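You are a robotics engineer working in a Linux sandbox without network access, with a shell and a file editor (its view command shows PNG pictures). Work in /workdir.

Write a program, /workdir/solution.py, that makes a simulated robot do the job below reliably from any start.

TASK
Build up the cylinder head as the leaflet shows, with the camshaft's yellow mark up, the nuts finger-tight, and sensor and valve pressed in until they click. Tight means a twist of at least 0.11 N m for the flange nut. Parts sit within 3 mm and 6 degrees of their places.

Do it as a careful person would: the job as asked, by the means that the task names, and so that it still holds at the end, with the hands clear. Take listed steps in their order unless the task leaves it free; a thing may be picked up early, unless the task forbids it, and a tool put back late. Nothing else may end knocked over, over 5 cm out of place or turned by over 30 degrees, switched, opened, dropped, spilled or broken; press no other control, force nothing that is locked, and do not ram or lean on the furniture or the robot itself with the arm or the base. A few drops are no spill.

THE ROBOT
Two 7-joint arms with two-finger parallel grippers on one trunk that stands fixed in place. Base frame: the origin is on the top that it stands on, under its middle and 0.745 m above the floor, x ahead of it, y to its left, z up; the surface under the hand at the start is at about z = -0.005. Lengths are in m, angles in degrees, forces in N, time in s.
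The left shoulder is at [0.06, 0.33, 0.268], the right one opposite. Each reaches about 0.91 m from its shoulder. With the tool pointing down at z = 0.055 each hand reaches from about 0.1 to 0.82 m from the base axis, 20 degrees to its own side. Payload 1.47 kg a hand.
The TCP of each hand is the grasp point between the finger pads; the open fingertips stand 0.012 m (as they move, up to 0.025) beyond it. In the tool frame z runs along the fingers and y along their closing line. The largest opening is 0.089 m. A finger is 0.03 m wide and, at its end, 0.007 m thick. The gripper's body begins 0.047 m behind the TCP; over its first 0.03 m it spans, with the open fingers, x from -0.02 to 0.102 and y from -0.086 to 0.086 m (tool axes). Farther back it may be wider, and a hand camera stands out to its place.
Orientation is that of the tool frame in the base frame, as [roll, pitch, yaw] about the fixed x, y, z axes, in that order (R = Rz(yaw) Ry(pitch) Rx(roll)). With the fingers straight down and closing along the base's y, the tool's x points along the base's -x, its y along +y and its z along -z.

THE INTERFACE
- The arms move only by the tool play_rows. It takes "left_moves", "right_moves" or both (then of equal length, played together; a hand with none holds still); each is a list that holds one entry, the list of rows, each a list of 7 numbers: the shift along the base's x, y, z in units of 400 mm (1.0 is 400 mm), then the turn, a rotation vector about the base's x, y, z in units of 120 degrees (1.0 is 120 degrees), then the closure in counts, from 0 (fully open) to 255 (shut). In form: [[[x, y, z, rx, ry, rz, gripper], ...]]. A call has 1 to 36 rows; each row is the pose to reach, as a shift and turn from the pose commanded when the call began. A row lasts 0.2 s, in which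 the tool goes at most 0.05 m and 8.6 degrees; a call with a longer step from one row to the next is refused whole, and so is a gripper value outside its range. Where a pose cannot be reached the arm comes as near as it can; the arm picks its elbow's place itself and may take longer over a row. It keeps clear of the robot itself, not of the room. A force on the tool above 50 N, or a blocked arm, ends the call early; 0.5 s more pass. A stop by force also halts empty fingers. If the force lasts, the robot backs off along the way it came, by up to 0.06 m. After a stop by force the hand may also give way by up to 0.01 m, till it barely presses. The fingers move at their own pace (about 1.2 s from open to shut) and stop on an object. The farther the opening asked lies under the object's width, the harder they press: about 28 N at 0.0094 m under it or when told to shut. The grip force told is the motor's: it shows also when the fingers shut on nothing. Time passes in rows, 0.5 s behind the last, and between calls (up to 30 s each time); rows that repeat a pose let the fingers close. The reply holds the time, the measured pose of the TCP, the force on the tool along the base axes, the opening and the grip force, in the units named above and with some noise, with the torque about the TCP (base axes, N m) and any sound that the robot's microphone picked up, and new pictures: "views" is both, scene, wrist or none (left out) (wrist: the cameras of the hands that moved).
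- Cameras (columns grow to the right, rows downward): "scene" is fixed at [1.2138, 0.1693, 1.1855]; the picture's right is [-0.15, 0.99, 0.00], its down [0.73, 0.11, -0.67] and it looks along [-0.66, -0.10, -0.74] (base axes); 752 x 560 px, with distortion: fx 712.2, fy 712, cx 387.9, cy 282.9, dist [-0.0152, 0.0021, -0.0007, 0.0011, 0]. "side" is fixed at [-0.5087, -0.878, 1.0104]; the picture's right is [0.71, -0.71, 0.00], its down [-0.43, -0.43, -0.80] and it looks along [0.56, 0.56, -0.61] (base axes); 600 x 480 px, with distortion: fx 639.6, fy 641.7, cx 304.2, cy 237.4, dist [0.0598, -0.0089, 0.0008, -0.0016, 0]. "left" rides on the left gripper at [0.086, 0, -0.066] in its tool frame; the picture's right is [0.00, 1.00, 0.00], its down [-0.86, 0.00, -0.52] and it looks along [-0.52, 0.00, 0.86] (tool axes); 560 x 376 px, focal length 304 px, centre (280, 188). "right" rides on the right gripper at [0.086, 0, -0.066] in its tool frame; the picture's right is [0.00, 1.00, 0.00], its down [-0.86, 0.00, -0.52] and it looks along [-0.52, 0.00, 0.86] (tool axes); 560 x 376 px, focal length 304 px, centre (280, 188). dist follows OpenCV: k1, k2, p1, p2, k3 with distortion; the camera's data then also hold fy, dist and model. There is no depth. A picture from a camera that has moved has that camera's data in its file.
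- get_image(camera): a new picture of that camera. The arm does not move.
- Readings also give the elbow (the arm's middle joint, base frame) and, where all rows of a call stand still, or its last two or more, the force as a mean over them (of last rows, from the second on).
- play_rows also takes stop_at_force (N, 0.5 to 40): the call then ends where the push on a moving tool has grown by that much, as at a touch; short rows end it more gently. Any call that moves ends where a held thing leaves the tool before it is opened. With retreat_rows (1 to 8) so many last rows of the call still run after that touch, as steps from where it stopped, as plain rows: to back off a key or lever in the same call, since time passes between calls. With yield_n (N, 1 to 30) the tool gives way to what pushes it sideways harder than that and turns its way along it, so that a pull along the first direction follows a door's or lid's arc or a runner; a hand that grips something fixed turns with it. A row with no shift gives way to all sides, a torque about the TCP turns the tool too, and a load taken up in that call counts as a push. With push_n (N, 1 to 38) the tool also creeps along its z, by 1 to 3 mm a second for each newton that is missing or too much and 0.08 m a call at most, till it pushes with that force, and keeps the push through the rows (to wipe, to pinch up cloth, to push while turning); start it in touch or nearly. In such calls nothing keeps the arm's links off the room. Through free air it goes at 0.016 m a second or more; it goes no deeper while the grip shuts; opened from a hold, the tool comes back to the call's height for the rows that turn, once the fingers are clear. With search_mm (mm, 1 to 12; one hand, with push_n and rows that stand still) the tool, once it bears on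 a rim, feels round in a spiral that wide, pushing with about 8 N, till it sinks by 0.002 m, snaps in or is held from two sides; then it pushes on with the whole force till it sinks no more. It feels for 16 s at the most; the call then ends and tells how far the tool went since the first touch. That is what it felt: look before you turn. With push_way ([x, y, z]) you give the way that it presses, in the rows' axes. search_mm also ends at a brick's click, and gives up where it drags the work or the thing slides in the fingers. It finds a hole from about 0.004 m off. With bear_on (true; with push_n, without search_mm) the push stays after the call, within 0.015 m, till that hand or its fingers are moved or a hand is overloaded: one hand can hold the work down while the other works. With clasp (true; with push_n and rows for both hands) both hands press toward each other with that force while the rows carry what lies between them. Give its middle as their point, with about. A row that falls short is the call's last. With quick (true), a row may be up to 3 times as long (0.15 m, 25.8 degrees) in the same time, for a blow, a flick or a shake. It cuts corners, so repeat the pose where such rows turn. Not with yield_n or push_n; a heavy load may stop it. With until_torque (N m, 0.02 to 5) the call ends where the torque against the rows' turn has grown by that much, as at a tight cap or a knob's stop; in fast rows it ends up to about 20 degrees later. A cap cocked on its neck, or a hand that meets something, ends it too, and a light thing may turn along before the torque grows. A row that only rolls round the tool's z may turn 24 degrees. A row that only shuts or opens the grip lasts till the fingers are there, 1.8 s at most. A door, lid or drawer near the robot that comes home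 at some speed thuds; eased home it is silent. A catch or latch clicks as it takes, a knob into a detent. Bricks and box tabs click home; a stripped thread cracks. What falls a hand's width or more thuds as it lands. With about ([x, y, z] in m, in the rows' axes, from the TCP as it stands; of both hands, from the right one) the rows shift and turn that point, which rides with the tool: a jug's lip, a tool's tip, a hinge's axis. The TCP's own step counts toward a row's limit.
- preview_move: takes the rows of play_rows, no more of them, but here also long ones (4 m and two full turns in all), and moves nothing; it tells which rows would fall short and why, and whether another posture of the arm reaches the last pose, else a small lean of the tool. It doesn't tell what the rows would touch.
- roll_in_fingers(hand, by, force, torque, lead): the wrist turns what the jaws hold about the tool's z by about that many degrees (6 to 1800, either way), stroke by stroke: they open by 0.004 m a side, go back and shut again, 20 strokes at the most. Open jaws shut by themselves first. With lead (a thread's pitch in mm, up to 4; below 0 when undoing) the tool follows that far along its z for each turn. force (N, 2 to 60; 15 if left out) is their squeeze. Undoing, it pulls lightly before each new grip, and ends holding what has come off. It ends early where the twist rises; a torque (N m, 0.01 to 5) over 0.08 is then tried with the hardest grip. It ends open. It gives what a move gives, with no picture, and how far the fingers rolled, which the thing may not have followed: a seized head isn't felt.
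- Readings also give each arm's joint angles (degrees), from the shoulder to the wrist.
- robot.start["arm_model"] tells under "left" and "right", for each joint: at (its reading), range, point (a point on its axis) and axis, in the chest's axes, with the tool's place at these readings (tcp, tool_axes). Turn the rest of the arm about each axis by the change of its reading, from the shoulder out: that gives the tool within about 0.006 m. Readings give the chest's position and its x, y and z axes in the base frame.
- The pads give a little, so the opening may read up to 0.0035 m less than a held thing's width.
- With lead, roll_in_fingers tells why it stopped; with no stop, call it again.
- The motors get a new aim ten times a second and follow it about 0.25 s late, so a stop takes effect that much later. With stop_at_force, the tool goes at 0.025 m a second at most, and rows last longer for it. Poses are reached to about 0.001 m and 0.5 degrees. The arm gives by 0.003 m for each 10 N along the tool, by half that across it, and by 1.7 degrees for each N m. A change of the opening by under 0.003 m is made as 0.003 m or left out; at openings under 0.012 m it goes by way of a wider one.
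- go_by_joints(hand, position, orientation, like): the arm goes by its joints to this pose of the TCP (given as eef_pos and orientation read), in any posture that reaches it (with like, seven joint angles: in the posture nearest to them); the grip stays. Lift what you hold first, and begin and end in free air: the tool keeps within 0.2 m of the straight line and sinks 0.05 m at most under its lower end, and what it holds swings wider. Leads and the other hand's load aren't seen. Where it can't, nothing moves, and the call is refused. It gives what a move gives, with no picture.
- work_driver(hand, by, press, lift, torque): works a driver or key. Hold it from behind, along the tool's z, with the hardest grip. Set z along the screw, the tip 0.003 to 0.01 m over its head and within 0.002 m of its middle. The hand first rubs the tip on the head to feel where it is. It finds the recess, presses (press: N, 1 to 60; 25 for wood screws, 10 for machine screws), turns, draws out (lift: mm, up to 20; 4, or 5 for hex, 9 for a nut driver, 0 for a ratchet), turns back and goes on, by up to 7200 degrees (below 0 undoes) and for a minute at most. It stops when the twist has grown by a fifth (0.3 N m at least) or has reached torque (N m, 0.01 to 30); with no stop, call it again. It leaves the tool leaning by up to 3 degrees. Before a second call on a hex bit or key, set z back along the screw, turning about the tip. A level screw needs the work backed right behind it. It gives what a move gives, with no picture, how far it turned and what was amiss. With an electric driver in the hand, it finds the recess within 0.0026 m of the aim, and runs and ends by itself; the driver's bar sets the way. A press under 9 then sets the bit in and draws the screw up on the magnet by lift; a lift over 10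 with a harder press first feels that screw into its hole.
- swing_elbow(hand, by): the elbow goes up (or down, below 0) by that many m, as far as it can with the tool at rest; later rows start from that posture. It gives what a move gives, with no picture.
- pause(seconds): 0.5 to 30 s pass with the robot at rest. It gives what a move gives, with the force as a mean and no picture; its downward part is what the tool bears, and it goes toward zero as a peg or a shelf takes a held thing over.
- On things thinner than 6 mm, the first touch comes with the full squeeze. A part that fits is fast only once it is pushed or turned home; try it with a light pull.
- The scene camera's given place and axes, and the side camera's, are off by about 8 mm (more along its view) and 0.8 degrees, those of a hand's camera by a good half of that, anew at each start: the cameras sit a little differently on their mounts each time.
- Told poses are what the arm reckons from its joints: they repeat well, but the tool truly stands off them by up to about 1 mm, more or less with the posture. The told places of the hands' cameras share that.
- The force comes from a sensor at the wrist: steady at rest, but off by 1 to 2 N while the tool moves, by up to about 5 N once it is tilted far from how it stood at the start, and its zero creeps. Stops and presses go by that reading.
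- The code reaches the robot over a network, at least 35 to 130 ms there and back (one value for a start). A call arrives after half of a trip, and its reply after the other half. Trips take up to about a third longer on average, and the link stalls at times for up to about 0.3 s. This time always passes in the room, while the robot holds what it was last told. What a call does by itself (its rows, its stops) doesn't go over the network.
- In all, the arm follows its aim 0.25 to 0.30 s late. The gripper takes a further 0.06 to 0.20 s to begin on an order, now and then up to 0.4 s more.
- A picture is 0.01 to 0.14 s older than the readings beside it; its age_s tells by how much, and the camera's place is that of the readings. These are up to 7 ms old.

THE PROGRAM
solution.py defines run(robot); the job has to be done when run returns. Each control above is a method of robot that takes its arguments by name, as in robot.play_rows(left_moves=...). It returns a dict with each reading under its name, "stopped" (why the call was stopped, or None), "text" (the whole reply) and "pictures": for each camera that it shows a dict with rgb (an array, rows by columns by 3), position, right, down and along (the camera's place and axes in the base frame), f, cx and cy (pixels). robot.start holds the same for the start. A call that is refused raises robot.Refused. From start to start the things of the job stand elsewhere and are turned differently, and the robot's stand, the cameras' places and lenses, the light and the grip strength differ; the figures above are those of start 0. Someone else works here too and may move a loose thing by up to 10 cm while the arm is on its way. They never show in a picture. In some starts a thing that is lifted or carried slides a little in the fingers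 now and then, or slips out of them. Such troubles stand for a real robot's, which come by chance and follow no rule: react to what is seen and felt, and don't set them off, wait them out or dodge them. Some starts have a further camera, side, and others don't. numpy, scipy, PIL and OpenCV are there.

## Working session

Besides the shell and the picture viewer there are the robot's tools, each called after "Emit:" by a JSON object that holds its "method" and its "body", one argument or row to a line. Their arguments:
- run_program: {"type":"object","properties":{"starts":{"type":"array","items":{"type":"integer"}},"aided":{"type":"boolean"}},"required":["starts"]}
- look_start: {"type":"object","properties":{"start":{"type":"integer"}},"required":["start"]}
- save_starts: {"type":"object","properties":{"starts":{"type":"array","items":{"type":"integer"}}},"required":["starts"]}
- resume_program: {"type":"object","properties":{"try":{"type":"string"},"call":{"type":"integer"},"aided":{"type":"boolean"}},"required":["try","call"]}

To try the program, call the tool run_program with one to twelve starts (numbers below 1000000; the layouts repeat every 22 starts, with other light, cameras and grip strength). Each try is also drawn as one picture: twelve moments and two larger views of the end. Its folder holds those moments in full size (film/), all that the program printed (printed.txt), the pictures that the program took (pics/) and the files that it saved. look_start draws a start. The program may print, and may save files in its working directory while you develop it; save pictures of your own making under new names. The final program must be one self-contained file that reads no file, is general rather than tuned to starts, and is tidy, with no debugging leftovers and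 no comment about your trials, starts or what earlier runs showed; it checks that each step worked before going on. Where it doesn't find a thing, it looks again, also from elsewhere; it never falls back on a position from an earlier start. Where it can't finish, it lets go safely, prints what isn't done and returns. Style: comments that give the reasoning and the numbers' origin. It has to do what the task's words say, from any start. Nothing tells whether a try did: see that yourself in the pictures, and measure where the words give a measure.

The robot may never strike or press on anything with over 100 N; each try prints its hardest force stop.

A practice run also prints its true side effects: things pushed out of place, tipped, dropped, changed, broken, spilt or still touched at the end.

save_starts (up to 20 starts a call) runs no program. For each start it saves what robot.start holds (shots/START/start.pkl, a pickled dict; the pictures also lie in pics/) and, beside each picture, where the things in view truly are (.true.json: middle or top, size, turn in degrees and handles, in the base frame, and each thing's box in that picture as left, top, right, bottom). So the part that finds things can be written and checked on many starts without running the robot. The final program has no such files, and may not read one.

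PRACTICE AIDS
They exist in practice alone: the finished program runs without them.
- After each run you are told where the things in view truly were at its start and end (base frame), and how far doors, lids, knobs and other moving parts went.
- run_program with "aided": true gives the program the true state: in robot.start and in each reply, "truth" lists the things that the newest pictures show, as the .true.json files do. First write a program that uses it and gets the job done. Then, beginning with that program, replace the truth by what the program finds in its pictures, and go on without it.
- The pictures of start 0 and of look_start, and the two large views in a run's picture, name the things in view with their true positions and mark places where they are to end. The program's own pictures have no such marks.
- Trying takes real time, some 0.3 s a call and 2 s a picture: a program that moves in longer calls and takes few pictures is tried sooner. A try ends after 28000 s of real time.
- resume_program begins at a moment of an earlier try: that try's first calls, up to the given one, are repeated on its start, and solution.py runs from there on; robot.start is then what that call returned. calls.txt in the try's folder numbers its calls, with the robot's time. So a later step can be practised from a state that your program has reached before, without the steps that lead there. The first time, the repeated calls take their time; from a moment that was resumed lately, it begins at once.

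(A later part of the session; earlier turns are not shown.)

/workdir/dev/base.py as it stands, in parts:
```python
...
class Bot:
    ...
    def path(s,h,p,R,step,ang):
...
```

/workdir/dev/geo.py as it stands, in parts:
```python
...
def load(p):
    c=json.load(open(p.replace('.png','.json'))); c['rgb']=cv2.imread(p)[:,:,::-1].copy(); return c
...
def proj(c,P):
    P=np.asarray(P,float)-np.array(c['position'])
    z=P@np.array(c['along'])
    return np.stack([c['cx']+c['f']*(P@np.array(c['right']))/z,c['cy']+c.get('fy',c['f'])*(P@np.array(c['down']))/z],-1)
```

Emit:
{"method": "run_program", "body": {
  "starts": [11,12,13,14,15,16,17,18,19,20,21],
  "aided": true
}}

```text
start 11: the program ran to its end; ended at 85 s after 48 calls; force stops 0; side effects: none; picture: runs/020_start11/film.png
truly, at the start (base frame, m): exhaust tappet middle [0.566, 0.224, 0.011], turned 1.0 degrees; inlet tappet middle [0.216, 0.263, 0.011], turned 71.0 degrees; inlet tappet middle [0.326, 0.264, 0.011], turned 24.0 degrees; exhaust tappet middle [0.562, 0.016, 0.011], turned -19.0 degrees; exhaust tappet middle [0.452, 0.341, 0.011], turned -43.0 degrees; inlet tappet middle [0.531, 0.087, 0.011], turned 14.0 degrees; inlet tappet middle [0.347, 0.082, 0.011], turned -104.0 degrees; exhaust tappet middle [0.268, 0.051, 0.011], turned 107.0 degrees; camshaft middle [0.158, 0.041, 0.018], turned -80.0 degrees; bearing cap middle [0.453, -0.539, 0.011], turned -3.0 degrees; bearing cap middle [0.102, -0.239, 0.011], turned -132.0 degrees; bearing cap middle [0.204, -0.315, 0.011], turned 97.0 degrees; flange nut middle [0.524, -0.159, 0.004], turned -104.0 degrees; flange nut middle [0.51, -0.349, 0.004], turned 97.0 degrees; flange nut middle [0.348, -0.421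, 0.004], turned -141.0 degrees; flange nut middle [0.357, -0.36, 0.004], turned 155.0 degrees
truly, at the end (base frame, m): exhaust tappet middle [0.566, 0.224, 0.011], turned 1.0 degrees; inlet tappet middle [0.216, 0.263, 0.011], turned 71.0 degrees; inlet tappet middle [0.326, 0.264, 0.011], turned 24.0 degrees; exhaust tappet middle [0.562, 0.016, 0.011], turned -19.0 degrees; exhaust tappet middle [0.452, 0.341, 0.011], turned -43.0 degrees; inlet tappet middle [0.531, 0.087, 0.011], turned 14.0 degrees; inlet tappet middle [0.347, 0.082, 0.011], turned -104.0 degrees; exhaust tappet middle [0.268, 0.051, 0.011], turned 107.0 degrees; camshaft middle [0.158, 0.041, 0.018], turned -80.0 degrees; bearing cap middle [0.453, -0.539, 0.011], turned -3.0 degrees; bearing cap middle [0.102, -0.239, 0.011], turned -132.0 degrees; bearing cap middle [0.204, -0.315, 0.011], turned 97.0 degrees; flange nut middle [0.524, -0.159, 0.004], turned -104.0 degrees; flange nut middle [0.51, -0.349, 0.004], turned 97.0 degrees; flange nut middle [0.348, -0.421, 0.004], turned -141.0 degrees; flange nut middle [0.357, -0.36, 0.004], turned 155.0 degrees

start 12: the program ran to its end; ended at 85 s after 48 calls; force stops 0; side effects: none; picture: runs/020_start12/film.png
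truly, at the start (base frame, m): exhaust tappet middle [0.367, 0.211, 0.008], turned 80.0 degrees; inlet tappet middle [0.382, 0.485, 0.008], turned -119.0 degrees; inlet tappet middle [0.572, -0.016, 0.008], turned 150.0 degrees; exhaust tappet middle [0.3, 0.224, 0.008], turned -34.0 degrees; exhaust tappet middle [0.258, 0.305, 0.008], turned -155.0 degrees; inlet tappet middle [0.581, 0.237, 0.008], turned 24.0 degrees; inlet tappet middle [0.23, 0.227, 0.008], turned -39.0 degrees; exhaust tappet middle [0.626, 0.14, 0.008], turned -130.0 degrees; camshaft middle [0.189, -0.116, 0.015], turned -88.0 degrees; bearing cap middle [0.497, -0.066, 0.008], turned -58.0 degrees; bearing cap middle [0.408, -0.335, 0.008], turned -91.0 degrees; bearing cap middle [0.309, -0.286, 0.008], turned 16.0 degrees; flange nut middle [0.485, -0.262, 0.001], turned -57.0 degrees; flange nut middle [0.328, -0.377, 0.001], turned 90.0 degrees; flange nut middle [0.45, -0.403, 0.001], turned 152.0 degrees; flange nut middle [0.256, -0.161, 0.001], turned -33.0 degrees
truly, at the end (base frame, m): exhaust tappet middle [0.367, 0.211, 0.008], turned 80.0 degrees; inlet tappet middle [0.382, 0.485, 0.008], turned -119.0 degrees; inlet tappet middle [0.572, -0.016, 0.008], turned 150.0 degrees; exhaust tappet middle [0.3, 0.224, 0.008], turned -34.0 degrees; exhaust tappet middle [0.258, 0.305, 0.008], turned -155.0 degrees; inlet tappet middle [0.581, 0.237, 0.008], turned 24.0 degrees; inlet tappet middle [0.23, 0.227, 0.008], turned -39.0 degrees; exhaust tappet middle [0.626, 0.14, 0.008], turned -130.0 degrees; camshaft middle [0.189, -0.116, 0.015], turned -88.0 degrees; bearing cap middle [0.497, -0.066, 0.008], turned -58.0 degrees; bearing cap middle [0.408, -0.335, 0.008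], turned -91.0 degrees; bearing cap middle [0.309, -0.286, 0.008], turned 16.0 degrees; flange nut middle [0.485, -0.262, 0.001], turned -57.0 degrees; flange nut middle [0.328, -0.377, 0.001], turned 90.0 degrees; flange nut middle [0.45, -0.403, 0.001], turned 152.0 degrees; flange nut middle [0.256, -0.161, 0.001], turned -33.0 degrees

start 13: the program ran to its end; ended at 88 s after 48 calls; force stops 0; side effects: none; picture: runs/020_start13/film.png
truly, at the start (base frame, m): exhaust tappet middle [0.255, 0.189, 0.01], turned -97.0 degrees; inlet tappet middle [0.498, 0.005, 0.01], turned 45.0 degrees; inlet tappet middle [0.579, 0.085, 0.01], turned -75.0 degrees; exhaust tappet middle [0.08, 0.188, 0.01], turned -10.0 degrees; exhaust tappet middle [0.244, 0.306, 0.01], turned 52.0 degrees; inlet tappet middle [0.502, 0.108, 0.01], turned -111.0 degrees; inlet tappet middle [0.293, 0.428, 0.01], turned 37.0 degrees; exhaust tappet middle [0.162, 0.127, 0.01], turned 108.0 degrees; camshaft middle [0.176, -0.179, 0.017], turned 87.0 degrees; bearing cap middle [0.464, -0.245, 0.01], turned -136.0 degrees; bearing cap middle [0.366, -0.237, 0.01], turned 117.0 degrees; bearing cap middle [0.397, -0.356, 0.01], turned 151.0 degrees; flange nut middle [0.32, -0.434, 0.003], turned 63.0 degrees; flange nut middle [0.308, -0.348, 0.003], turned -101.0 degrees; flange nut middle [0.21, -0.277, 0.003], turned 83.0 degrees; flange nut middle [0.223, -0.329, 0.003], turned -61.0 degrees
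truly, at the end (base frame, m): exhaust tappet middle [0.255, 0.189, 0.01], turned -97.0 degrees; inlet tappet middle [0.498, 0.005, 0.01], turned 45.0 degrees; inlet tappet middle [0.579, 0.085, 0.01], turned -75.0 degrees; exhaust tappet middle [0.08, 0.188, 0.01], turned -10.0 degrees; exhaust tappet middle [0.244, 0.306, 0.01], turned 52.0 degrees; inlet tappet middle [0.502, 0.108, 0.01], turned -111.0 degrees; inlet tappet middle [0.293, 0.428, 0.01], turned 37.0 degrees; exhaust tappet middle [0.162, 0.127, 0.01], turned 108.0 degrees; camshaft middle [0.176, -0.179, 0.017], turned 87.0 degrees; bearing cap middle [0.464, -0.245, 0.01], turned -136.0 degrees; bearing cap middle [0.366, -0.237, 0.01], turned 117.0 degrees; bearing cap middle [0.397, -0.356, 0.01], turned 151.0 degrees; flange nut middle [0.32, -0.434, 0.003], turned 63.0 degrees; flange nut middle [0.308, -0.348, 0.003], turned -101.0 degrees; flange nut middle [0.21, -0.277, 0.003], turned 83.0 degrees; flange nut middle [0.223, -0.329, 0.003], turned -61.0 degrees

start 14: the program ran to its end; ended at 88 s after 48 calls; force stops 0; side effects: none; picture: runs/020_start14/film.png
truly, at the start (base frame, m): exhaust tappet middle [0.52, 0.412, 0.005], turned -102.0 degrees; inlet tappet middle [0.572, 0.405, 0.005], turned -101.0 degrees; inlet tappet middle [0.181, 0.58, 0.005], turned 179.0 degrees; exhaust tappet middle [0.182, 0.01, 0.005], turned 68.0 degrees; exhaust tappet middle [0.374, 0.352, 0.005], turned -137.0 degrees; inlet tappet middle [0.126, 0.478, 0.005], turned -126.0 degrees; inlet tappet middle [0.315, 0.501, 0.005], turned -115.0 degrees; exhaust tappet middle [0.341, 0.66, 0.005], turned -179.0 degrees; camshaft middle [0.294, 0.126, 0.032],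 turned -94.0 degrees; bearing cap middle [0.364, -0.133, 0.005], turned -116.0 degrees; bearing cap middle [0.496, -0.097, 0.005], turned -36.0 degrees; bearing cap middle [0.412, -0.222, 0.005], turned 158.0 degrees; flange nut middle [0.443, -0.161, -0.002], turned -174.0 degrees; flange nut middle [0.149, -0.145, -0.002], turned -99.0 degrees; flange nut middle [0.467, -0.223, -0.002], turned 151.0 degrees; flange nut middle [0.43, -0.08, -0.002], turned -35.0 degrees
truly, at the end (base frame, m): exhaust tappet middle [0.52, 0.412, 0.005], turned -102.0 degrees; inlet tappet middle [0.572, 0.405, 0.005], turned -101.0 degrees; inlet tappet middle [0.181, 0.58, 0.005], turned 179.0 degrees; exhaust tappet middle [0.182, 0.01, 0.005], turned 68.0 degrees; exhaust tappet middle [0.374, 0.352, 0.005], turned -137.0 degrees; inlet tappet middle [0.126, 0.478, 0.005], turned -126.0 degrees; inlet tappet middle [0.315, 0.501, 0.005], turned -115.0 degrees; exhaust tappet middle [0.341, 0.66, 0.005], turned -179.0 degrees; camshaft middle [0.294, 0.126, 0.032], turned -94.0 degrees; bearing cap middle [0.364, -0.133, 0.005], turned -116.0 degrees; bearing cap middle [0.496, -0.097, 0.005], turned -36.0 degrees; bearing cap middle [0.412, -0.222, 0.005], turned 158.0 degrees; flange nut middle [0.443, -0.161, -0.002], turned -174.0 degrees; flange nut middle [0.149, -0.145, -0.002], turned -99.0 degrees; flange nut middle [0.467, -0.223, -0.002], turned 151.0 degrees; flange nut middle [0.43, -0.08, -0.002], turned -35.0 degrees

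start 15: the program ran to its end; ended at 83 s after 48 calls; force stops 0; side effects: none; picture: runs/020_start15/film.png
truly, at the start (base frame, m): exhaust tappet middle [0.543, 0.182, 0.009], turned -12.0 degrees; inlet tappet middle [0.3, 0.17, 0.009], turned 160.0 degrees; inlet tappet middle [0.448, 0.138, 0.009], turned -141.0 degrees; exhaust tappet middle [0.204, 0.43, 0.009], turned 71.0 degrees; exhaust tappet middle [0.176, 0.282, 0.009], turned 168.0 degrees; inlet tappet middle [0.256, 0.321, 0.009], turned -115.0 degrees; inlet tappet middle [0.552, 0.367, 0.009], turned -77.0 degrees; exhaust tappet middle [0.234, 0.212, 0.009], turned -154.0 degrees; camshaft middle [0.135, -0.069, 0.016], turned -76.0 degrees; bearing cap middle [0.151, -0.383, 0.009], turned -123.0 degrees; bearing cap middle [0.33, -0.524, 0.009], turned -137.0 degrees; bearing cap middle [0.407, -0.296, 0.009], turned -138.0 degrees; flange nut middle [0.418, -0.355, 0.002], turned 4.0 degrees; flange nut middle [0.333, -0.27, 0.002], turned -64.0 degrees; flange nut middle [0.243, -0.435, 0.002], turned 13.0 degrees; flange nut middle [0.375, -0.422, 0.002], turned -161.0 degrees
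truly, at the end (base frame, m): exhaust tappet middle [0.543, 0.182, 0.009], turned -12.0 degrees; inlet tappet middle [0.3, 0.17, 0.009], turned 160.0 degrees; inlet tappet middle [0.448, 0.138, 0.009], turned -141.0 degrees; exhaust tappet middle [0.204, 0.43, 0.009], turned 71.0 degrees; exhaust tappet middle [0.176, 0.282, 0.009], turned 168.0 degrees; inlet tappet middle [0.256, 0.321, 0.009], turned -115.0 degrees; inlet tappet middle [0.552, 0.367, 0.009], turned -77.0 degrees; exhaust tappet middle [0.234, 0.212, 0.009], turned -154.0 degrees; camshaft middle [0.135, -0.069, 0.016], turned -76.0 degrees; bearing cap middle [0.151, -0.383, 0.009], turned -123.0 degrees; bearing cap middle [0.33, -0.524, 0.009], turned -137.0 degrees; bearing cap middle [0.407, -0.296, 0.009], turned -138.0 degrees; flange nut middle [0.418, -0.355, 0.002], turned 4.0 degrees; flange nut middle [0.333, -0.27, 0.002], turned -64.0 degrees; flange nut middle [0.243, -0.435, 0.002], turned 13.0 degrees; flange nut middle [0.375, -0.422, 0.002], turned -161.0 degrees

start 16: the program ran to its end; ended at 85 s after 48 calls; force stops 0; side effects: none; picture: runs/020_start16/film.png
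truly, at the start (base frame, m): exhaust tappet middle [0.502, 0.338, 0.004], turned -133.0 degrees; inlet tappet middle [0.558, 0.417, 0.004], turned 29.0 degrees; inlet tappet middle [0.39, 0.393, 0.004], turned 172.0 degrees; exhaust tappet middle [0.329, 0.529, 0.004], turned -3.0 degrees; exhaust tappet middle [0.212, 0.345, 0.004], turned 169.0 degrees; inlet tappet middle [0.284, 0.357, 0.004], turned -83.0 degrees; inlet tappet middle [0.408, 0.564, 0.004], turned -75.0 degrees; exhaust tappet middle [0.309, 0.415, 0.004], turned 163.0 degrees; camshaft middle [0.26, -0.088, 0.011], turned 174.0 degrees; bearing cap middle [0.112, 0.093, 0.004], turned 92.0 degrees; bearing cap middle [0.353, -0.18, 0.004], turned 78.0 degrees; bearing cap middle [0.083, -0.251, 0.004], turned -81.0 degrees; flange nut middle [0.207, -0.133, -0.003], turned -138.0 degrees; flange nut middle [0.347, -0.295, -0.003], turned 160.0 degrees; flange nut middle [0.457, -0.2, -0.003], turned 133.0 degrees; flange nut middle [0.403, -0.273, -0.003], turned 42.0 degrees
truly, at the end (base frame, m): exhaust tappet middle [0.502, 0.338, 0.004], turned -133.0 degrees; inlet tappet middle [0.558, 0.417, 0.004], turned 29.0 degrees; inlet tappet middle [0.39, 0.393, 0.004], turned 172.0 degrees; exhaust tappet middle [0.329, 0.529, 0.004], turned -3.0 degrees; exhaust tappet middle [0.212, 0.345, 0.004], turned 169.0 degrees; inlet tappet middle [0.284, 0.357, 0.004], turned -83.0 degrees; inlet tappet middle [0.408, 0.564, 0.004], turned -75.0 degrees; exhaust tappet middle [0.309, 0.415, 0.004], turned 163.0 degrees; camshaft middle [0.26, -0.088, 0.011], turned 174.0 degrees; bearing cap middle [0.112, 0.093, 0.004], turned 92.0 degrees; bearing cap middle [0.353, -0.18, 0.004], turned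 78.0 degrees; bearing cap middle [0.083, -0.251, 0.004], turned -81.0 degrees; flange nut middle [0.207, -0.133, -0.003], turned -138.0 degrees; flange nut middle [0.347, -0.295, -0.003], turned 160.0 degrees; flange nut middle [0.457, -0.2, -0.003], turned 133.0 degrees; flange nut middle [0.403, -0.273, -0.003], turned 42.0 degrees

start 17: the program ran to its end; ended at 84 s after 48 calls; force stops 0; side effects: none; picture: runs/020_start17/film.png
truly, at the start (base frame, m): exhaust tappet middle [0.323, 0.364, 0.011], turned 175.0 degrees; inlet tappet middle [0.448, -0.057, 0.011], turned 0.0 degrees; inlet tappet middle [0.28, 0.412, 0.011], turned 9.0 degrees; exhaust tappet middle [0.317, 0.286, 0.011], turned 49.0 degrees; exhaust tappet middle [0.423, 0.439, 0.011], turned 123.0 degrees; inlet tappet middle [0.341, 0.541, 0.011], turned -25.0 degrees; inlet tappet middle [0.357, 0.425, 0.011], turned 147.0 degrees; exhaust tappet middle [0.15, 0.351, 0.011], turned 171.0 degrees; camshaft middle [0.202, 0.081, 0.037], turned -96.0 degrees; bearing cap middle [0.099, -0.2, 0.011], turned 167.0 degrees; bearing cap middle [0.227, -0.286, 0.011], turned 177.0 degrees; bearing cap middle [0.376, -0.2, 0.011], turned -109.0 degrees; flange nut middle [0.417, -0.45, 0.004], turned -118.0 degrees; flange nut middle [0.381, -0.258, 0.004], turned -155.0 degrees; flange nut middle [0.306, -0.233, 0.004], turned -61.0 degrees; flange nut middle [0.327, -0.5, 0.004], turned 94.0 degrees
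truly, at the end (base frame, m): exhaust tappet middle [0.323, 0.364, 0.011], turned 175.0 degrees; inlet tappet middle [0.448, -0.057, 0.011], turned 0.0 degrees; inlet tappet middle [0.28, 0.412, 0.011], turned 9.0 degrees; exhaust tappet middle [0.317, 0.286, 0.011], turned 49.0 degrees; exhaust tappet middle [0.423, 0.439, 0.011], turned 123.0 degrees; inlet tappet middle [0.341, 0.541, 0.011], turned -25.0 degrees; inlet tappet middle [0.357, 0.425, 0.011], turned 147.0 degrees; exhaust tappet middle [0.15, 0.351, 0.011], turned 171.0 degrees; camshaft middle [0.202, 0.081, 0.037], turned -96.0 degrees; bearing cap middle [0.099, -0.2, 0.011], turned 167.0 degrees; bearing cap middle [0.227, -0.286, 0.011], turned 177.0 degrees; bearing cap middle [0.376, -0.2, 0.011], turned -109.0 degrees; flange nut middle [0.417, -0.45, 0.004], turned -118.0 degrees; flange nut middle [0.381, -0.258, 0.004], turned -155.0 degrees; flange nut middle [0.306, -0.233, 0.004], turned -61.0 degrees; flange nut middle [0.327, -0.5, 0.004], turned 94.0 degrees

start 18: the program ran to its end; ended at 88 s after 48 calls; force stops 0; side effects: none; picture: runs/020_start18/film.png
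truly, at the start (base frame, m): exhaust tappet middle [0.361, 0.282, 0.006], turned 15.0 degrees; inlet tappet middle [0.395, 0.35, 0.006], turned -49.0 degrees; inlet tappet middle [0.333, 0.346, 0.006], turned -43.0 degrees; exhaust tappet middle [0.535, 0.258, 0.006], turned 34.0 degrees; exhaust tappet middle [0.24, 0.297, 0.006], turned 99.0 degrees; inlet tappet middle [0.515, 0.118, 0.006], turned 82.0 degrees; inlet tappet middle [0.194, 0.408, 0.006], turned 80.0 degrees; exhaust tappet middle [0.581, 0.42, 0.006], turned -79.0 degrees; camshaft middle [0.277, 0.037, 0.032], turned -95.0 degrees; bearing cap middle [0.535, 0.034, 0.006], turned -111.0 degrees; bearing cap middle [0.325, -0.232, 0.006], turned -26.0 degrees; bearing cap middle [0.456, -0.224, 0.006], turned 36.0 degrees; flange nut middle [0.266, -0.167, -0.001], turned -159.0 degrees; flange nut middle [0.181, -0.144, -0.001], turned -78.0 degrees; flange nut middle [0.442, -0.437, -0.001], turned -69.0 degrees; flange nut middle [0.182, -0.107, -0.001], turned -28.0 degrees
truly, at the end (base frame, m): exhaust tappet middle [0.361, 0.282, 0.006], turned 15.0 degrees; inlet tappet middle [0.395, 0.35, 0.006], turned -49.0 degrees; inlet tappet middle [0.333, 0.346, 0.006], turned -43.0 degrees; exhaust tappet middle [0.535, 0.258, 0.006], turned 34.0 degrees; exhaust tappet middle [0.24, 0.297, 0.006], turned 99.0 degrees; inlet tappet middle [0.515, 0.118, 0.006], turned 82.0 degrees; inlet tappet middle [0.194, 0.408, 0.006], turned 80.0 degrees; exhaust tappet middle [0.581, 0.42, 0.006], turned -79.0 degrees; camshaft middle [0.277, 0.037, 0.032], turned -95.0 degrees; bearing cap middle [0.535, 0.034, 0.006], turned -111.0 degrees; bearing cap middle [0.325, -0.232, 0.006], turned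 -26.0 degrees; bearing cap middle [0.456, -0.224, 0.006], turned 36.0 degrees; flange nut middle [0.266, -0.167, -0.001], turned -159.0 degrees; flange nut middle [0.181, -0.144, -0.001], turned -78.0 degrees; flange nut middle [0.442, -0.437, -0.001], turned -69.0 degrees; flange nut middle [0.182, -0.107, -0.001], turned -28.0 degrees

start 19: the program ran to its end; ended at 89 s after 48 calls; force stops 0; side effects: none; picture: runs/020_start19/film.png
truly, at the start (base frame, m): exhaust tappet middle [0.288, 0.098, 0.009], turned -39.0 degrees; inlet tappet middle [0.443, 0.339, 0.009], turned 38.0 degrees; inlet tappet middle [0.211, 0.167, 0.009], turned 133.0 degrees; exhaust tappet middle [0.576, -0.008, 0.009], turned 69.0 degrees; exhaust tappet middle [0.118, 0.152, 0.009], turned -16.0 degrees; inlet tappet middle [0.208, 0.408, 0.009], turned -161.0 degrees; inlet tappet middle [0.561, 0.134, 0.009], turned 13.0 degrees; exhaust tappet middle [0.372, 0.191, 0.009], turned -132.0 degrees; camshaft middle [0.166, -0.19, 0.016], turned -95.0 degrees; bearing cap middle [0.314, -0.465, 0.009], turned -142.0 degrees; bearing cap middle [0.296, -0.565, 0.009], turned 148.0 degrees; bearing cap middle [0.412, -0.444, 0.009], turned 133.0 degrees; flange nut middle [0.177, -0.445, 0.002], turned -129.0 degrees; flange nut middle [0.22, -0.441, 0.002], turned -77.0 degrees; flange nut middle [0.306, -0.334, 0.002], turned -166.0 degrees; flange nut middle [0.371, -0.541, 0.002], turned -21.0 degrees
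truly, at the end (base frame, m): exhaust tappet middle [0.288, 0.098, 0.009], turned -39.0 degrees; inlet tappet middle [0.443, 0.339, 0.009], turned 38.0 degrees; inlet tappet middle [0.211, 0.167, 0.009], turned 133.0 degrees; exhaust tappet middle [0.576, -0.008, 0.009], turned 69.0 degrees; exhaust tappet middle [0.118, 0.152, 0.009], turned -16.0 degrees; inlet tappet middle [0.208, 0.408, 0.009], turned -161.0 degrees; inlet tappet middle [0.561, 0.134, 0.009], turned 13.0 degrees; exhaust tappet middle [0.372, 0.191, 0.009], turned -132.0 degrees; camshaft middle [0.166, -0.19, 0.016], turned -95.0 degrees; bearing cap middle [0.314, -0.465, 0.009], turned -142.0 degrees; bearing cap middle [0.296, -0.565, 0.009], turned 148.0 degrees; bearing cap middle [0.412, -0.444, 0.009], turned 133.0 degrees; flange nut middle [0.177, -0.445, 0.002], turned -129.0 degrees; flange nut middle [0.22, -0.441, 0.002], turned -77.0 degrees; flange nut middle [0.306, -0.334, 0.002], turned -166.0 degrees; flange nut middle [0.371, -0.541, 0.002], turned -21.0 degrees

start 20: the program ran to its end; ended at 85 s after 48 calls; force stops 0; side effects: none; picture: runs/020_start20/film.png
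truly, at the start (base frame, m): exhaust tappet middle [0.168, 0.415, 0.003], turned -165.0 degrees; inlet tappet middle [0.401, 0.361, 0.003], turned 147.0 degrees; inlet tappet middle [0.538, 0.505, 0.003], turned -95.0 degrees; exhaust tappet middle [0.394, 0.559, 0.003], turned 151.0 degrees; exhaust tappet middle [0.4, 0.612, 0.003], turned 63.0 degrees; inlet tappet middle [0.284, 0.414, 0.003], turned 20.0 degrees; inlet tappet middle [0.347, 0.466, 0.003], turned 126.0 degrees; camshaft middle [0.122, -0.004, 0.011], turned -96.0 degrees; bearing cap middle [0.159, -0.276, 0.004], turned 51.0 degrees; bearing cap middle [0.344, -0.346, 0.004], turned -61.0 degrees; bearing cap middle [0.234, -0.004, 0.004], turned 35.0 degrees; flange nut middle [0.231, -0.117, -0.004], turned -23.0 degrees; flange nut middle [0.214, -0.216, -0.004], turned -61.0 degrees; flange nut middle [0.342, -0.208, -0.004], turned 48.0 degrees; flange nut middle [0.433, -0.076, -0.004], turned -165.0 degrees; flange nut middle [0.297, -0.085, -0.004], turned 80.0 degrees
truly, at the end (base frame, m): exhaust tappet middle [0.168, 0.415, 0.003], turned -165.0 degrees; inlet tappet middle [0.401, 0.361, 0.003], turned 147.0 degrees; inlet tappet middle [0.538, 0.505, 0.003], turned -95.0 degrees; exhaust tappet middle [0.394, 0.559, 0.003], turned 151.0 degrees; exhaust tappet middle [0.4, 0.612, 0.003], turned 63.0 degrees; inlet tappet middle [0.284, 0.414, 0.003], turned 20.0 degrees; inlet tappet middle [0.347, 0.466, 0.003], turned 126.0 degrees; exhaust tappet middle [0.274, 0.225, 0.003], turned -13.0 degrees; camshaft middle [0.122, -0.004, 0.011], turned -96.0 degrees; bearing cap middle [0.159, -0.276, 0.004], turned 51.0 degrees; bearing cap middle [0.344, -0.346, 0.004],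 turned -61.0 degrees; bearing cap middle [0.234, -0.004, 0.004], turned 35.0 degrees; flange nut middle [0.231, -0.117, -0.004], turned -23.0 degrees; flange nut middle [0.214, -0.216, -0.004], turned -61.0 degrees; flange nut middle [0.342, -0.208, -0.004], turned 48.0 degrees; flange nut middle [0.433, -0.076, -0.004], turned -165.0 degrees

start 21: the program ran to its end; ended at 87 s after 48 calls; force stops 0; side effects: none; picture: runs/020_start21/film.png
truly, at the start (base frame, m): exhaust tappet middle [0.311, 0.526, 0.006], turned 34.0 degrees; inlet tappet middle [0.504, 0.043, 0.006], turned 166.0 degrees; inlet tappet middle [0.487, 0.337, 0.006], turned -157.0 degrees; exhaust tappet middle [0.168, 0.414, 0.006], turned 63.0 degrees; exhaust tappet middle [0.082, 0.174, 0.006], turned -30.0 degrees; inlet tappet middle [0.475, 0.396, 0.006], turned -14.0 degrees; inlet tappet middle [0.253, 0.478, 0.006], turned 165.0 degrees; exhaust tappet middle [0.32, 0.445, 0.006], turned 59.0 degrees; camshaft middle [0.197, 0.083, 0.032], turned -84.0 degrees; bearing cap middle [0.442, -0.25, 0.006], turned -177.0 degrees; bearing cap middle [0.072, 0.097, 0.006], turned -104.0 degrees; bearing cap middle [0.381, -0.31, 0.006], turned 11.0 degrees; flange nut middle [0.236, -0.143, -0.001], turned -133.0 degrees; flange nut middle [0.4, -0.211, -0.001], turned -122.0 degrees; flange nut middle [0.362, -0.119, -0.001], turned -91.0 degrees; flange nut middle [0.228, -0.214, -0.001], turned 82.0 degrees
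truly, at the end (base frame, m): exhaust tappet middle [0.311, 0.526, 0.006], turned 34.0 degrees; inlet tappet middle [0.504, 0.043, 0.006], turned 166.0 degrees; inlet tappet middle [0.487, 0.337, 0.006], turned -157.0 degrees; exhaust tappet middle [0.168, 0.414, 0.006], turned 63.0 degrees; exhaust tappet middle [0.082, 0.174, 0.006], turned -30.0 degrees; inlet tappet middle [0.475, 0.396, 0.006], turned -14.0 degrees; inlet tappet middle [0.253, 0.478, 0.006], turned 165.0 degrees; exhaust tappet middle [0.32, 0.445, 0.006], turned 59.0 degrees; camshaft middle [0.197, 0.083, 0.032], turned -84.0 degrees; bearing cap middle [0.442, -0.25, 0.006], turned -177.0 degrees; bearing cap middle [0.072, 0.097, 0.006], turned -104.0 degrees; bearing cap middle [0.381, -0.31, 0.006], turned 11.0 degrees; flange nut middle [0.236, -0.143, -0.001], turned -133.0 degrees; flange nut middle [0.4, -0.211, -0.001], turned -122.0 degrees; flange nut middle [0.362, -0.119, -0.001], turned -91.0 degrees; flange nut middle [0.228, -0.214, -0.001], turned 82.0 degrees
```

```bash
cd /workdir && mkdir -p survey && for s in $(seq 0 10); do cp -r runs/019_start$s survey/$s; done; for s in $(seq 11 21); do cp -r runs/020_start$s survey/$s; done; rm -rf survey/*/film survey/*/pics; du -sh survey; ls survey/3; cat survey/*/printed.txt | head -40; cat dev/mont.py dev/geo.py; cat survey/3/v05.json; python dev/mont.py v/m.png 4 0.8 n survey/3/v*.png
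```

```text
172M	survey
calls.txt
film.png
printed.txt
solution.py
v00.json
v00.png
v01.json
v01.png
v02.json
v02.png
v03.json
v03.png
v04.json
v04.png
v05.json
v05.png
v06.json
v06.png
v07.json
v07.png
v08.json
v08.png
v09.json
v09.png
v10.json
v10.png
v11.json
v11.png
v12.json
v12.png
v13.json
v13.png
v14.json
v14.png
v15.json
v15.png
v16.json
v16.png
v17.json
v17.png
v18.json
v18.png
v19.json
v19.png
import sys,cv2,numpy as np,os
def mont(files,out,cols=3,scale=1.0,rot=False,label=True):
    ims=[]
    for f in files:
        i=cv2.imread(f)
        if rot: i=i[::-1,::-1].copy()
        if scale!=1: i=cv2.resize(i,None,fx=scale,fy=scale,interpolation=cv2.INTER_CUBIC if scale>1 else cv2.INTER_AREA)
        if label: cv2.putText(i,os.path.basename(f)[:-4],(3,14),0,0.5,(0,255,255),1)
        ims.append(i)
    h=max(i.shape[0] for i in ims);w=max(i.shape[1] for i in ims)
    rows=-(-len(ims)//cols)
    M=np.zeros((rows*h,cols*w,3),np.uint8)
    for k,i in enumerate(ims): M[k//cols*h:k//cols*h+i.shape[0],k%cols*w:k%cols*w+i.shape[1]]=i
    cv2.imwrite(out,M)
if __name__=='__main__':
    a=sys.argv
    mont(a[5:],a[1],int(a[2]),float(a[3]),a[4]=='r')
import numpy as np, json, cv2
def load(p):
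    c=json.load(open(p.replace('.png','.json'))); c['rgb']=cv2.imread(p)[:,:,::-1].copy(); return c
def ray(c,uv):
    uv=np.asarray(uv,float)
    x=(uv[...,0]-c['cx'])/c['f']; y=(uv[...,1]-c['cy'])/c.get('fy',c['f'])
    d=x[...,None]*np.array(c['right'])+y[...,None]*np.array(c['down'])+np.array(c['along'])
    return np.array(c['position']),d/np.linalg.norm(d,axis=-1,keepdims=True)
def onz(c,uv,z):
    o,d=ray(c,uv); return o+d*((z-o[2])/d[...,2])[...,None]
def tri(obs):
    A=np.zeros((3,3));b=np.zeros(3)
    for c,uv in obs:
        o,d=ray(c,uv); M=np.eye(3)-np.outer(d,d);A+=M;b+=M@o
    return np.linalg.solve(A,b)
def proj(c,P):
    P=np.asarray(P,float)-np.array(c['position'])
    z=P@np.array(c['along'])
    return np.stack([c['cx']+c['f']*(P@np.array(c['right']))/z,c['cy']+c.get('fy',c['f'])*(P@np.array(c['down']))/z],-1)
{"position": [0.5801, 0.0991, 0.4603], "right": [-0.4034, -0.915, 0.0016], "down": [-0.915, 0.4034, 0.0032], "along": [-0.0035, -0.0002, -1.0], "f": 304.3, "cx": 280.0, "cy": 188.0, "age_s": 0.117, "hand": "left", "left_pos": [0.5437, 0.1156, 0.3588], "left_ori": [179.8, -31.0, -23.7], "left_gap": 0.0, "left_J": [22.9, -12.6, 0.9, 120.9, 0.4, 40.7, -0.1], "right_pos": [0.1601, -0.61, 0.4197], "right_ori": [-180.0, 0.2, -69.8], "right_gap": 0.0, "right_J": [-66.9, -31.4, -2.2, 113.9, -1.2, 97.6, 0.9]}
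```

View /workdir/v/m.png

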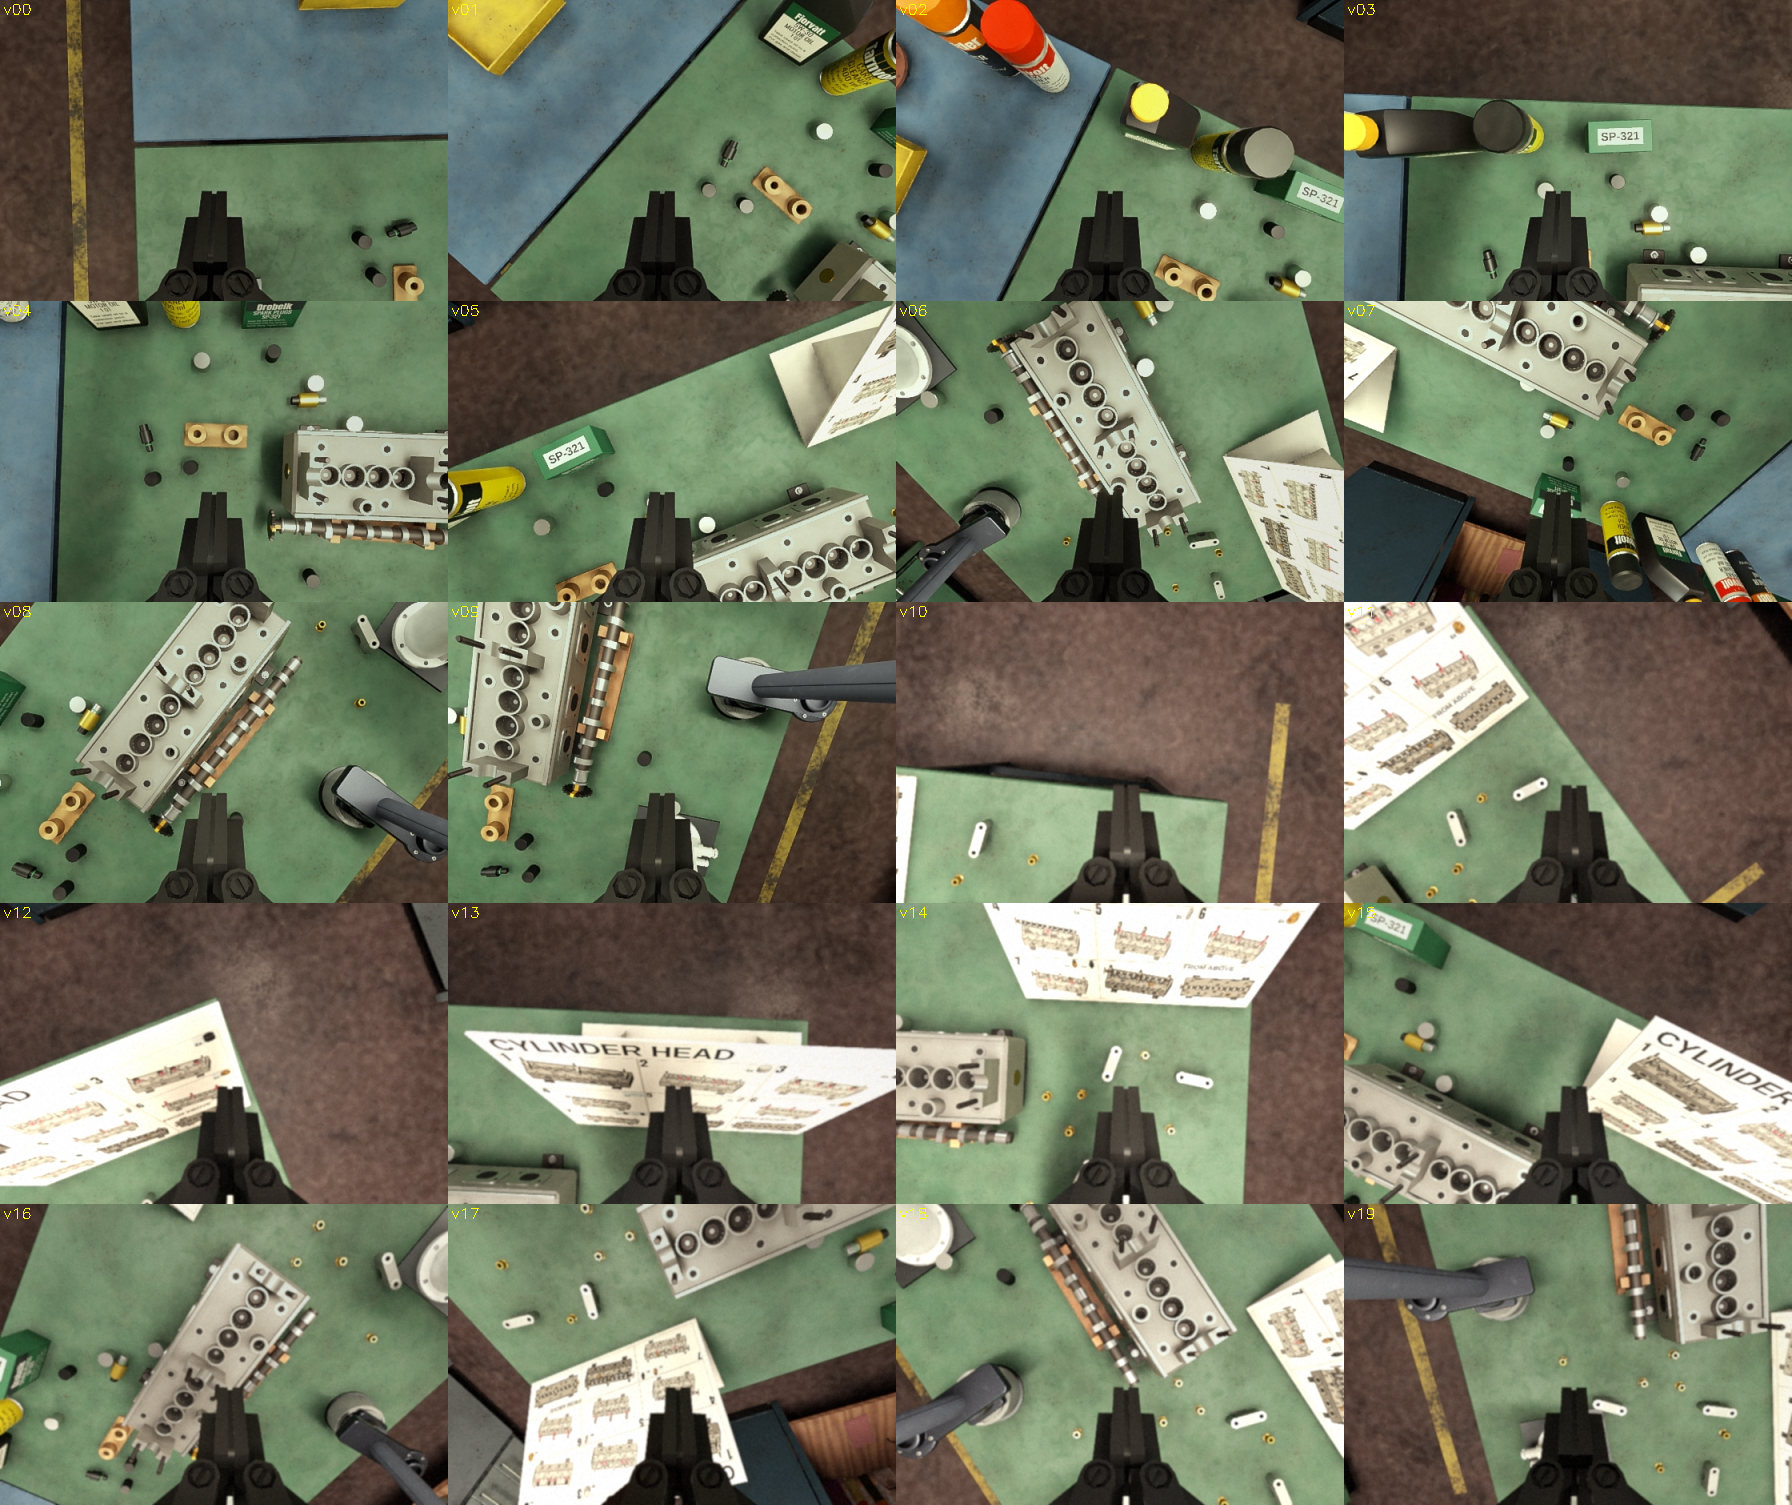

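```bash
cd /workdir && cat dev/truth.py; ls shots/3 shots/3/pics; python - <<'E'
import json
t=json.load(open('/workdir/shots/3/pics/000_scene.true.json'))
print(json.dumps(t)[:1500])
E
cat > dev/ortho.py <<'E'
import sys,json,glob,numpy as np,cv2
sys.path.insert(0,'dev')
from geo import *
def table(s):
    t=json.load(open(f'shots/{s}/pics/000_scene.true.json'))
    L=t['things'] if isinstance(t,dict) else t
    return L
def ortho(s,z,res=.002):
    xs=np.arange(.85,-.1,-res); ys=np.arange(.75,-.7,-res)
    P=np.stack([*np.meshgrid(xs,ys,indexing='ij'),np.full((len(xs),len(ys)),z)],-1)
    best=np.full(P.shape[:2],9.); out=np.zeros(P.shape,np.uint8)
    for f in sorted(glob.glob(f'survey/{s}/v*.png')):
        c=load(f); uv=proj(c,P).astype(np.float32)
        im=cv2.remap(c['rgb'],uv[...,0],uv[...,1],cv2.INTER_LINEAR)
        u,v=uv[...,0],uv[...,1]
        ok=(u>0)&(u<559)&(v>0)&(v<375)&~((v>225)&(abs(u-280)<60+np.maximum(0,v-300)*.9))
        d=np.linalg.norm(P[...,:2]-c['position'][:2],axis=-1)
        m=ok&(d<best); out[m]=im[m]; best[m]=d[m]
    return out[:,:,::-1]
if __name__=='__main__':
    for s in range(22): cv2.imwrite(f'v/o{s:02d}.png',ortho(s,0.01))
E
python dev/ortho.py; python dev/mont.py v/m.png 3 0.9 n v/o0[0-9].png v/o1[01].png;  python dev/mont.py v/m2.png 3 0.9 n v/o1[2-9].png v/o2*.png
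```

```text
import json,glob
def truth(s):
    seen={}
    for f in glob.glob(f'/workdir/shots/{s}/pics/*.true.json'):
        for t in json.load(open(f))['things']: seen[(t['name'],tuple(t['centre']))]=t
    return [seen[k] for k in sorted(seen)]
shots/3:
pics
start.pkl

shots/3/pics:
000_left.json
000_left.png
000_left.true.json
000_right.json
000_right.png
000_right.true.json
000_scene.json
000_scene.png
000_scene.true.json
000_side.json
000_side.png
000_side.true.json
{"time_s": 0.0, "things": [{"name": "exhaust tappet", "centre": [0.332, 0.46, 0.008], "size": [0.026, 0.026, 0.026], "yaw": 111.0, "tilt": 0, "foot_top_z": [-0.005, 0.021], "box": [609, 268, 625, 285]}, {"name": "inlet tappet", "centre": [0.434, 0.089, 0.008], "size": [0.03, 0.03, 0.026], "yaw": 177.0, "tilt": 0, "foot_top_z": [-0.005, 0.021], "box": [491, 358, 511, 382]}, {"name": "inlet tappet", "centre": [0.55, 0.368, 0.008], "size": [0.03, 0.03, 0.026], "yaw": -46.0, "tilt": 0, "foot_top_z": [-0.005, 0.021], "box": [664, 345, 687, 368]}, {"name": "exhaust tappet", "centre": [0.147, 0.163, 0.008], "size": [0.026, 0.026, 0.026], "yaw": 32.0, "tilt": 0, "foot_top_z": [-0.005, 0.021], "box": [432, 262, 446, 279]}, {"name": "exhaust tappet", "centre": [0.567, 0.236, 0.008], "size": [0.026, 0.026, 0.026], "yaw": -116.0, "tilt": 0, "foot_top_z": [-0.005, 0.021], "box": [618, 378, 638, 401]}, {"name": "inlet tappet", "centre": [0.509, 0.16, 0.008], "size": [0.03, 0.03, 0.026], "yaw": 80.0, "tilt": 0, "foot_top_z": [-0.005, 0.021], "box": [555, 372, 577, 396]}, {"name": "inlet tappet", "centre": [0.073, 0.246, 0.008], "size": [0.03, 0.03, 0.026], "yaw": 109.0, "tilt": 0, "foot_top_z": [-0.005, 0.021], "box": [444, 235, 459, 252]}, {"name": "exhaust tappet", "centre": [0.354, 0.389, 0.008], "size": [0.026, 0.026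, 0.026], "yaw": -59.0, "tilt": 0, "foot_top_z": [-0.005, 0.021], "box": [590, 283, 607, 302]}, {"name": "camshaft", "centre": [0.242, 0.055, 0.034], "size": [0.383, 0.053, 
```

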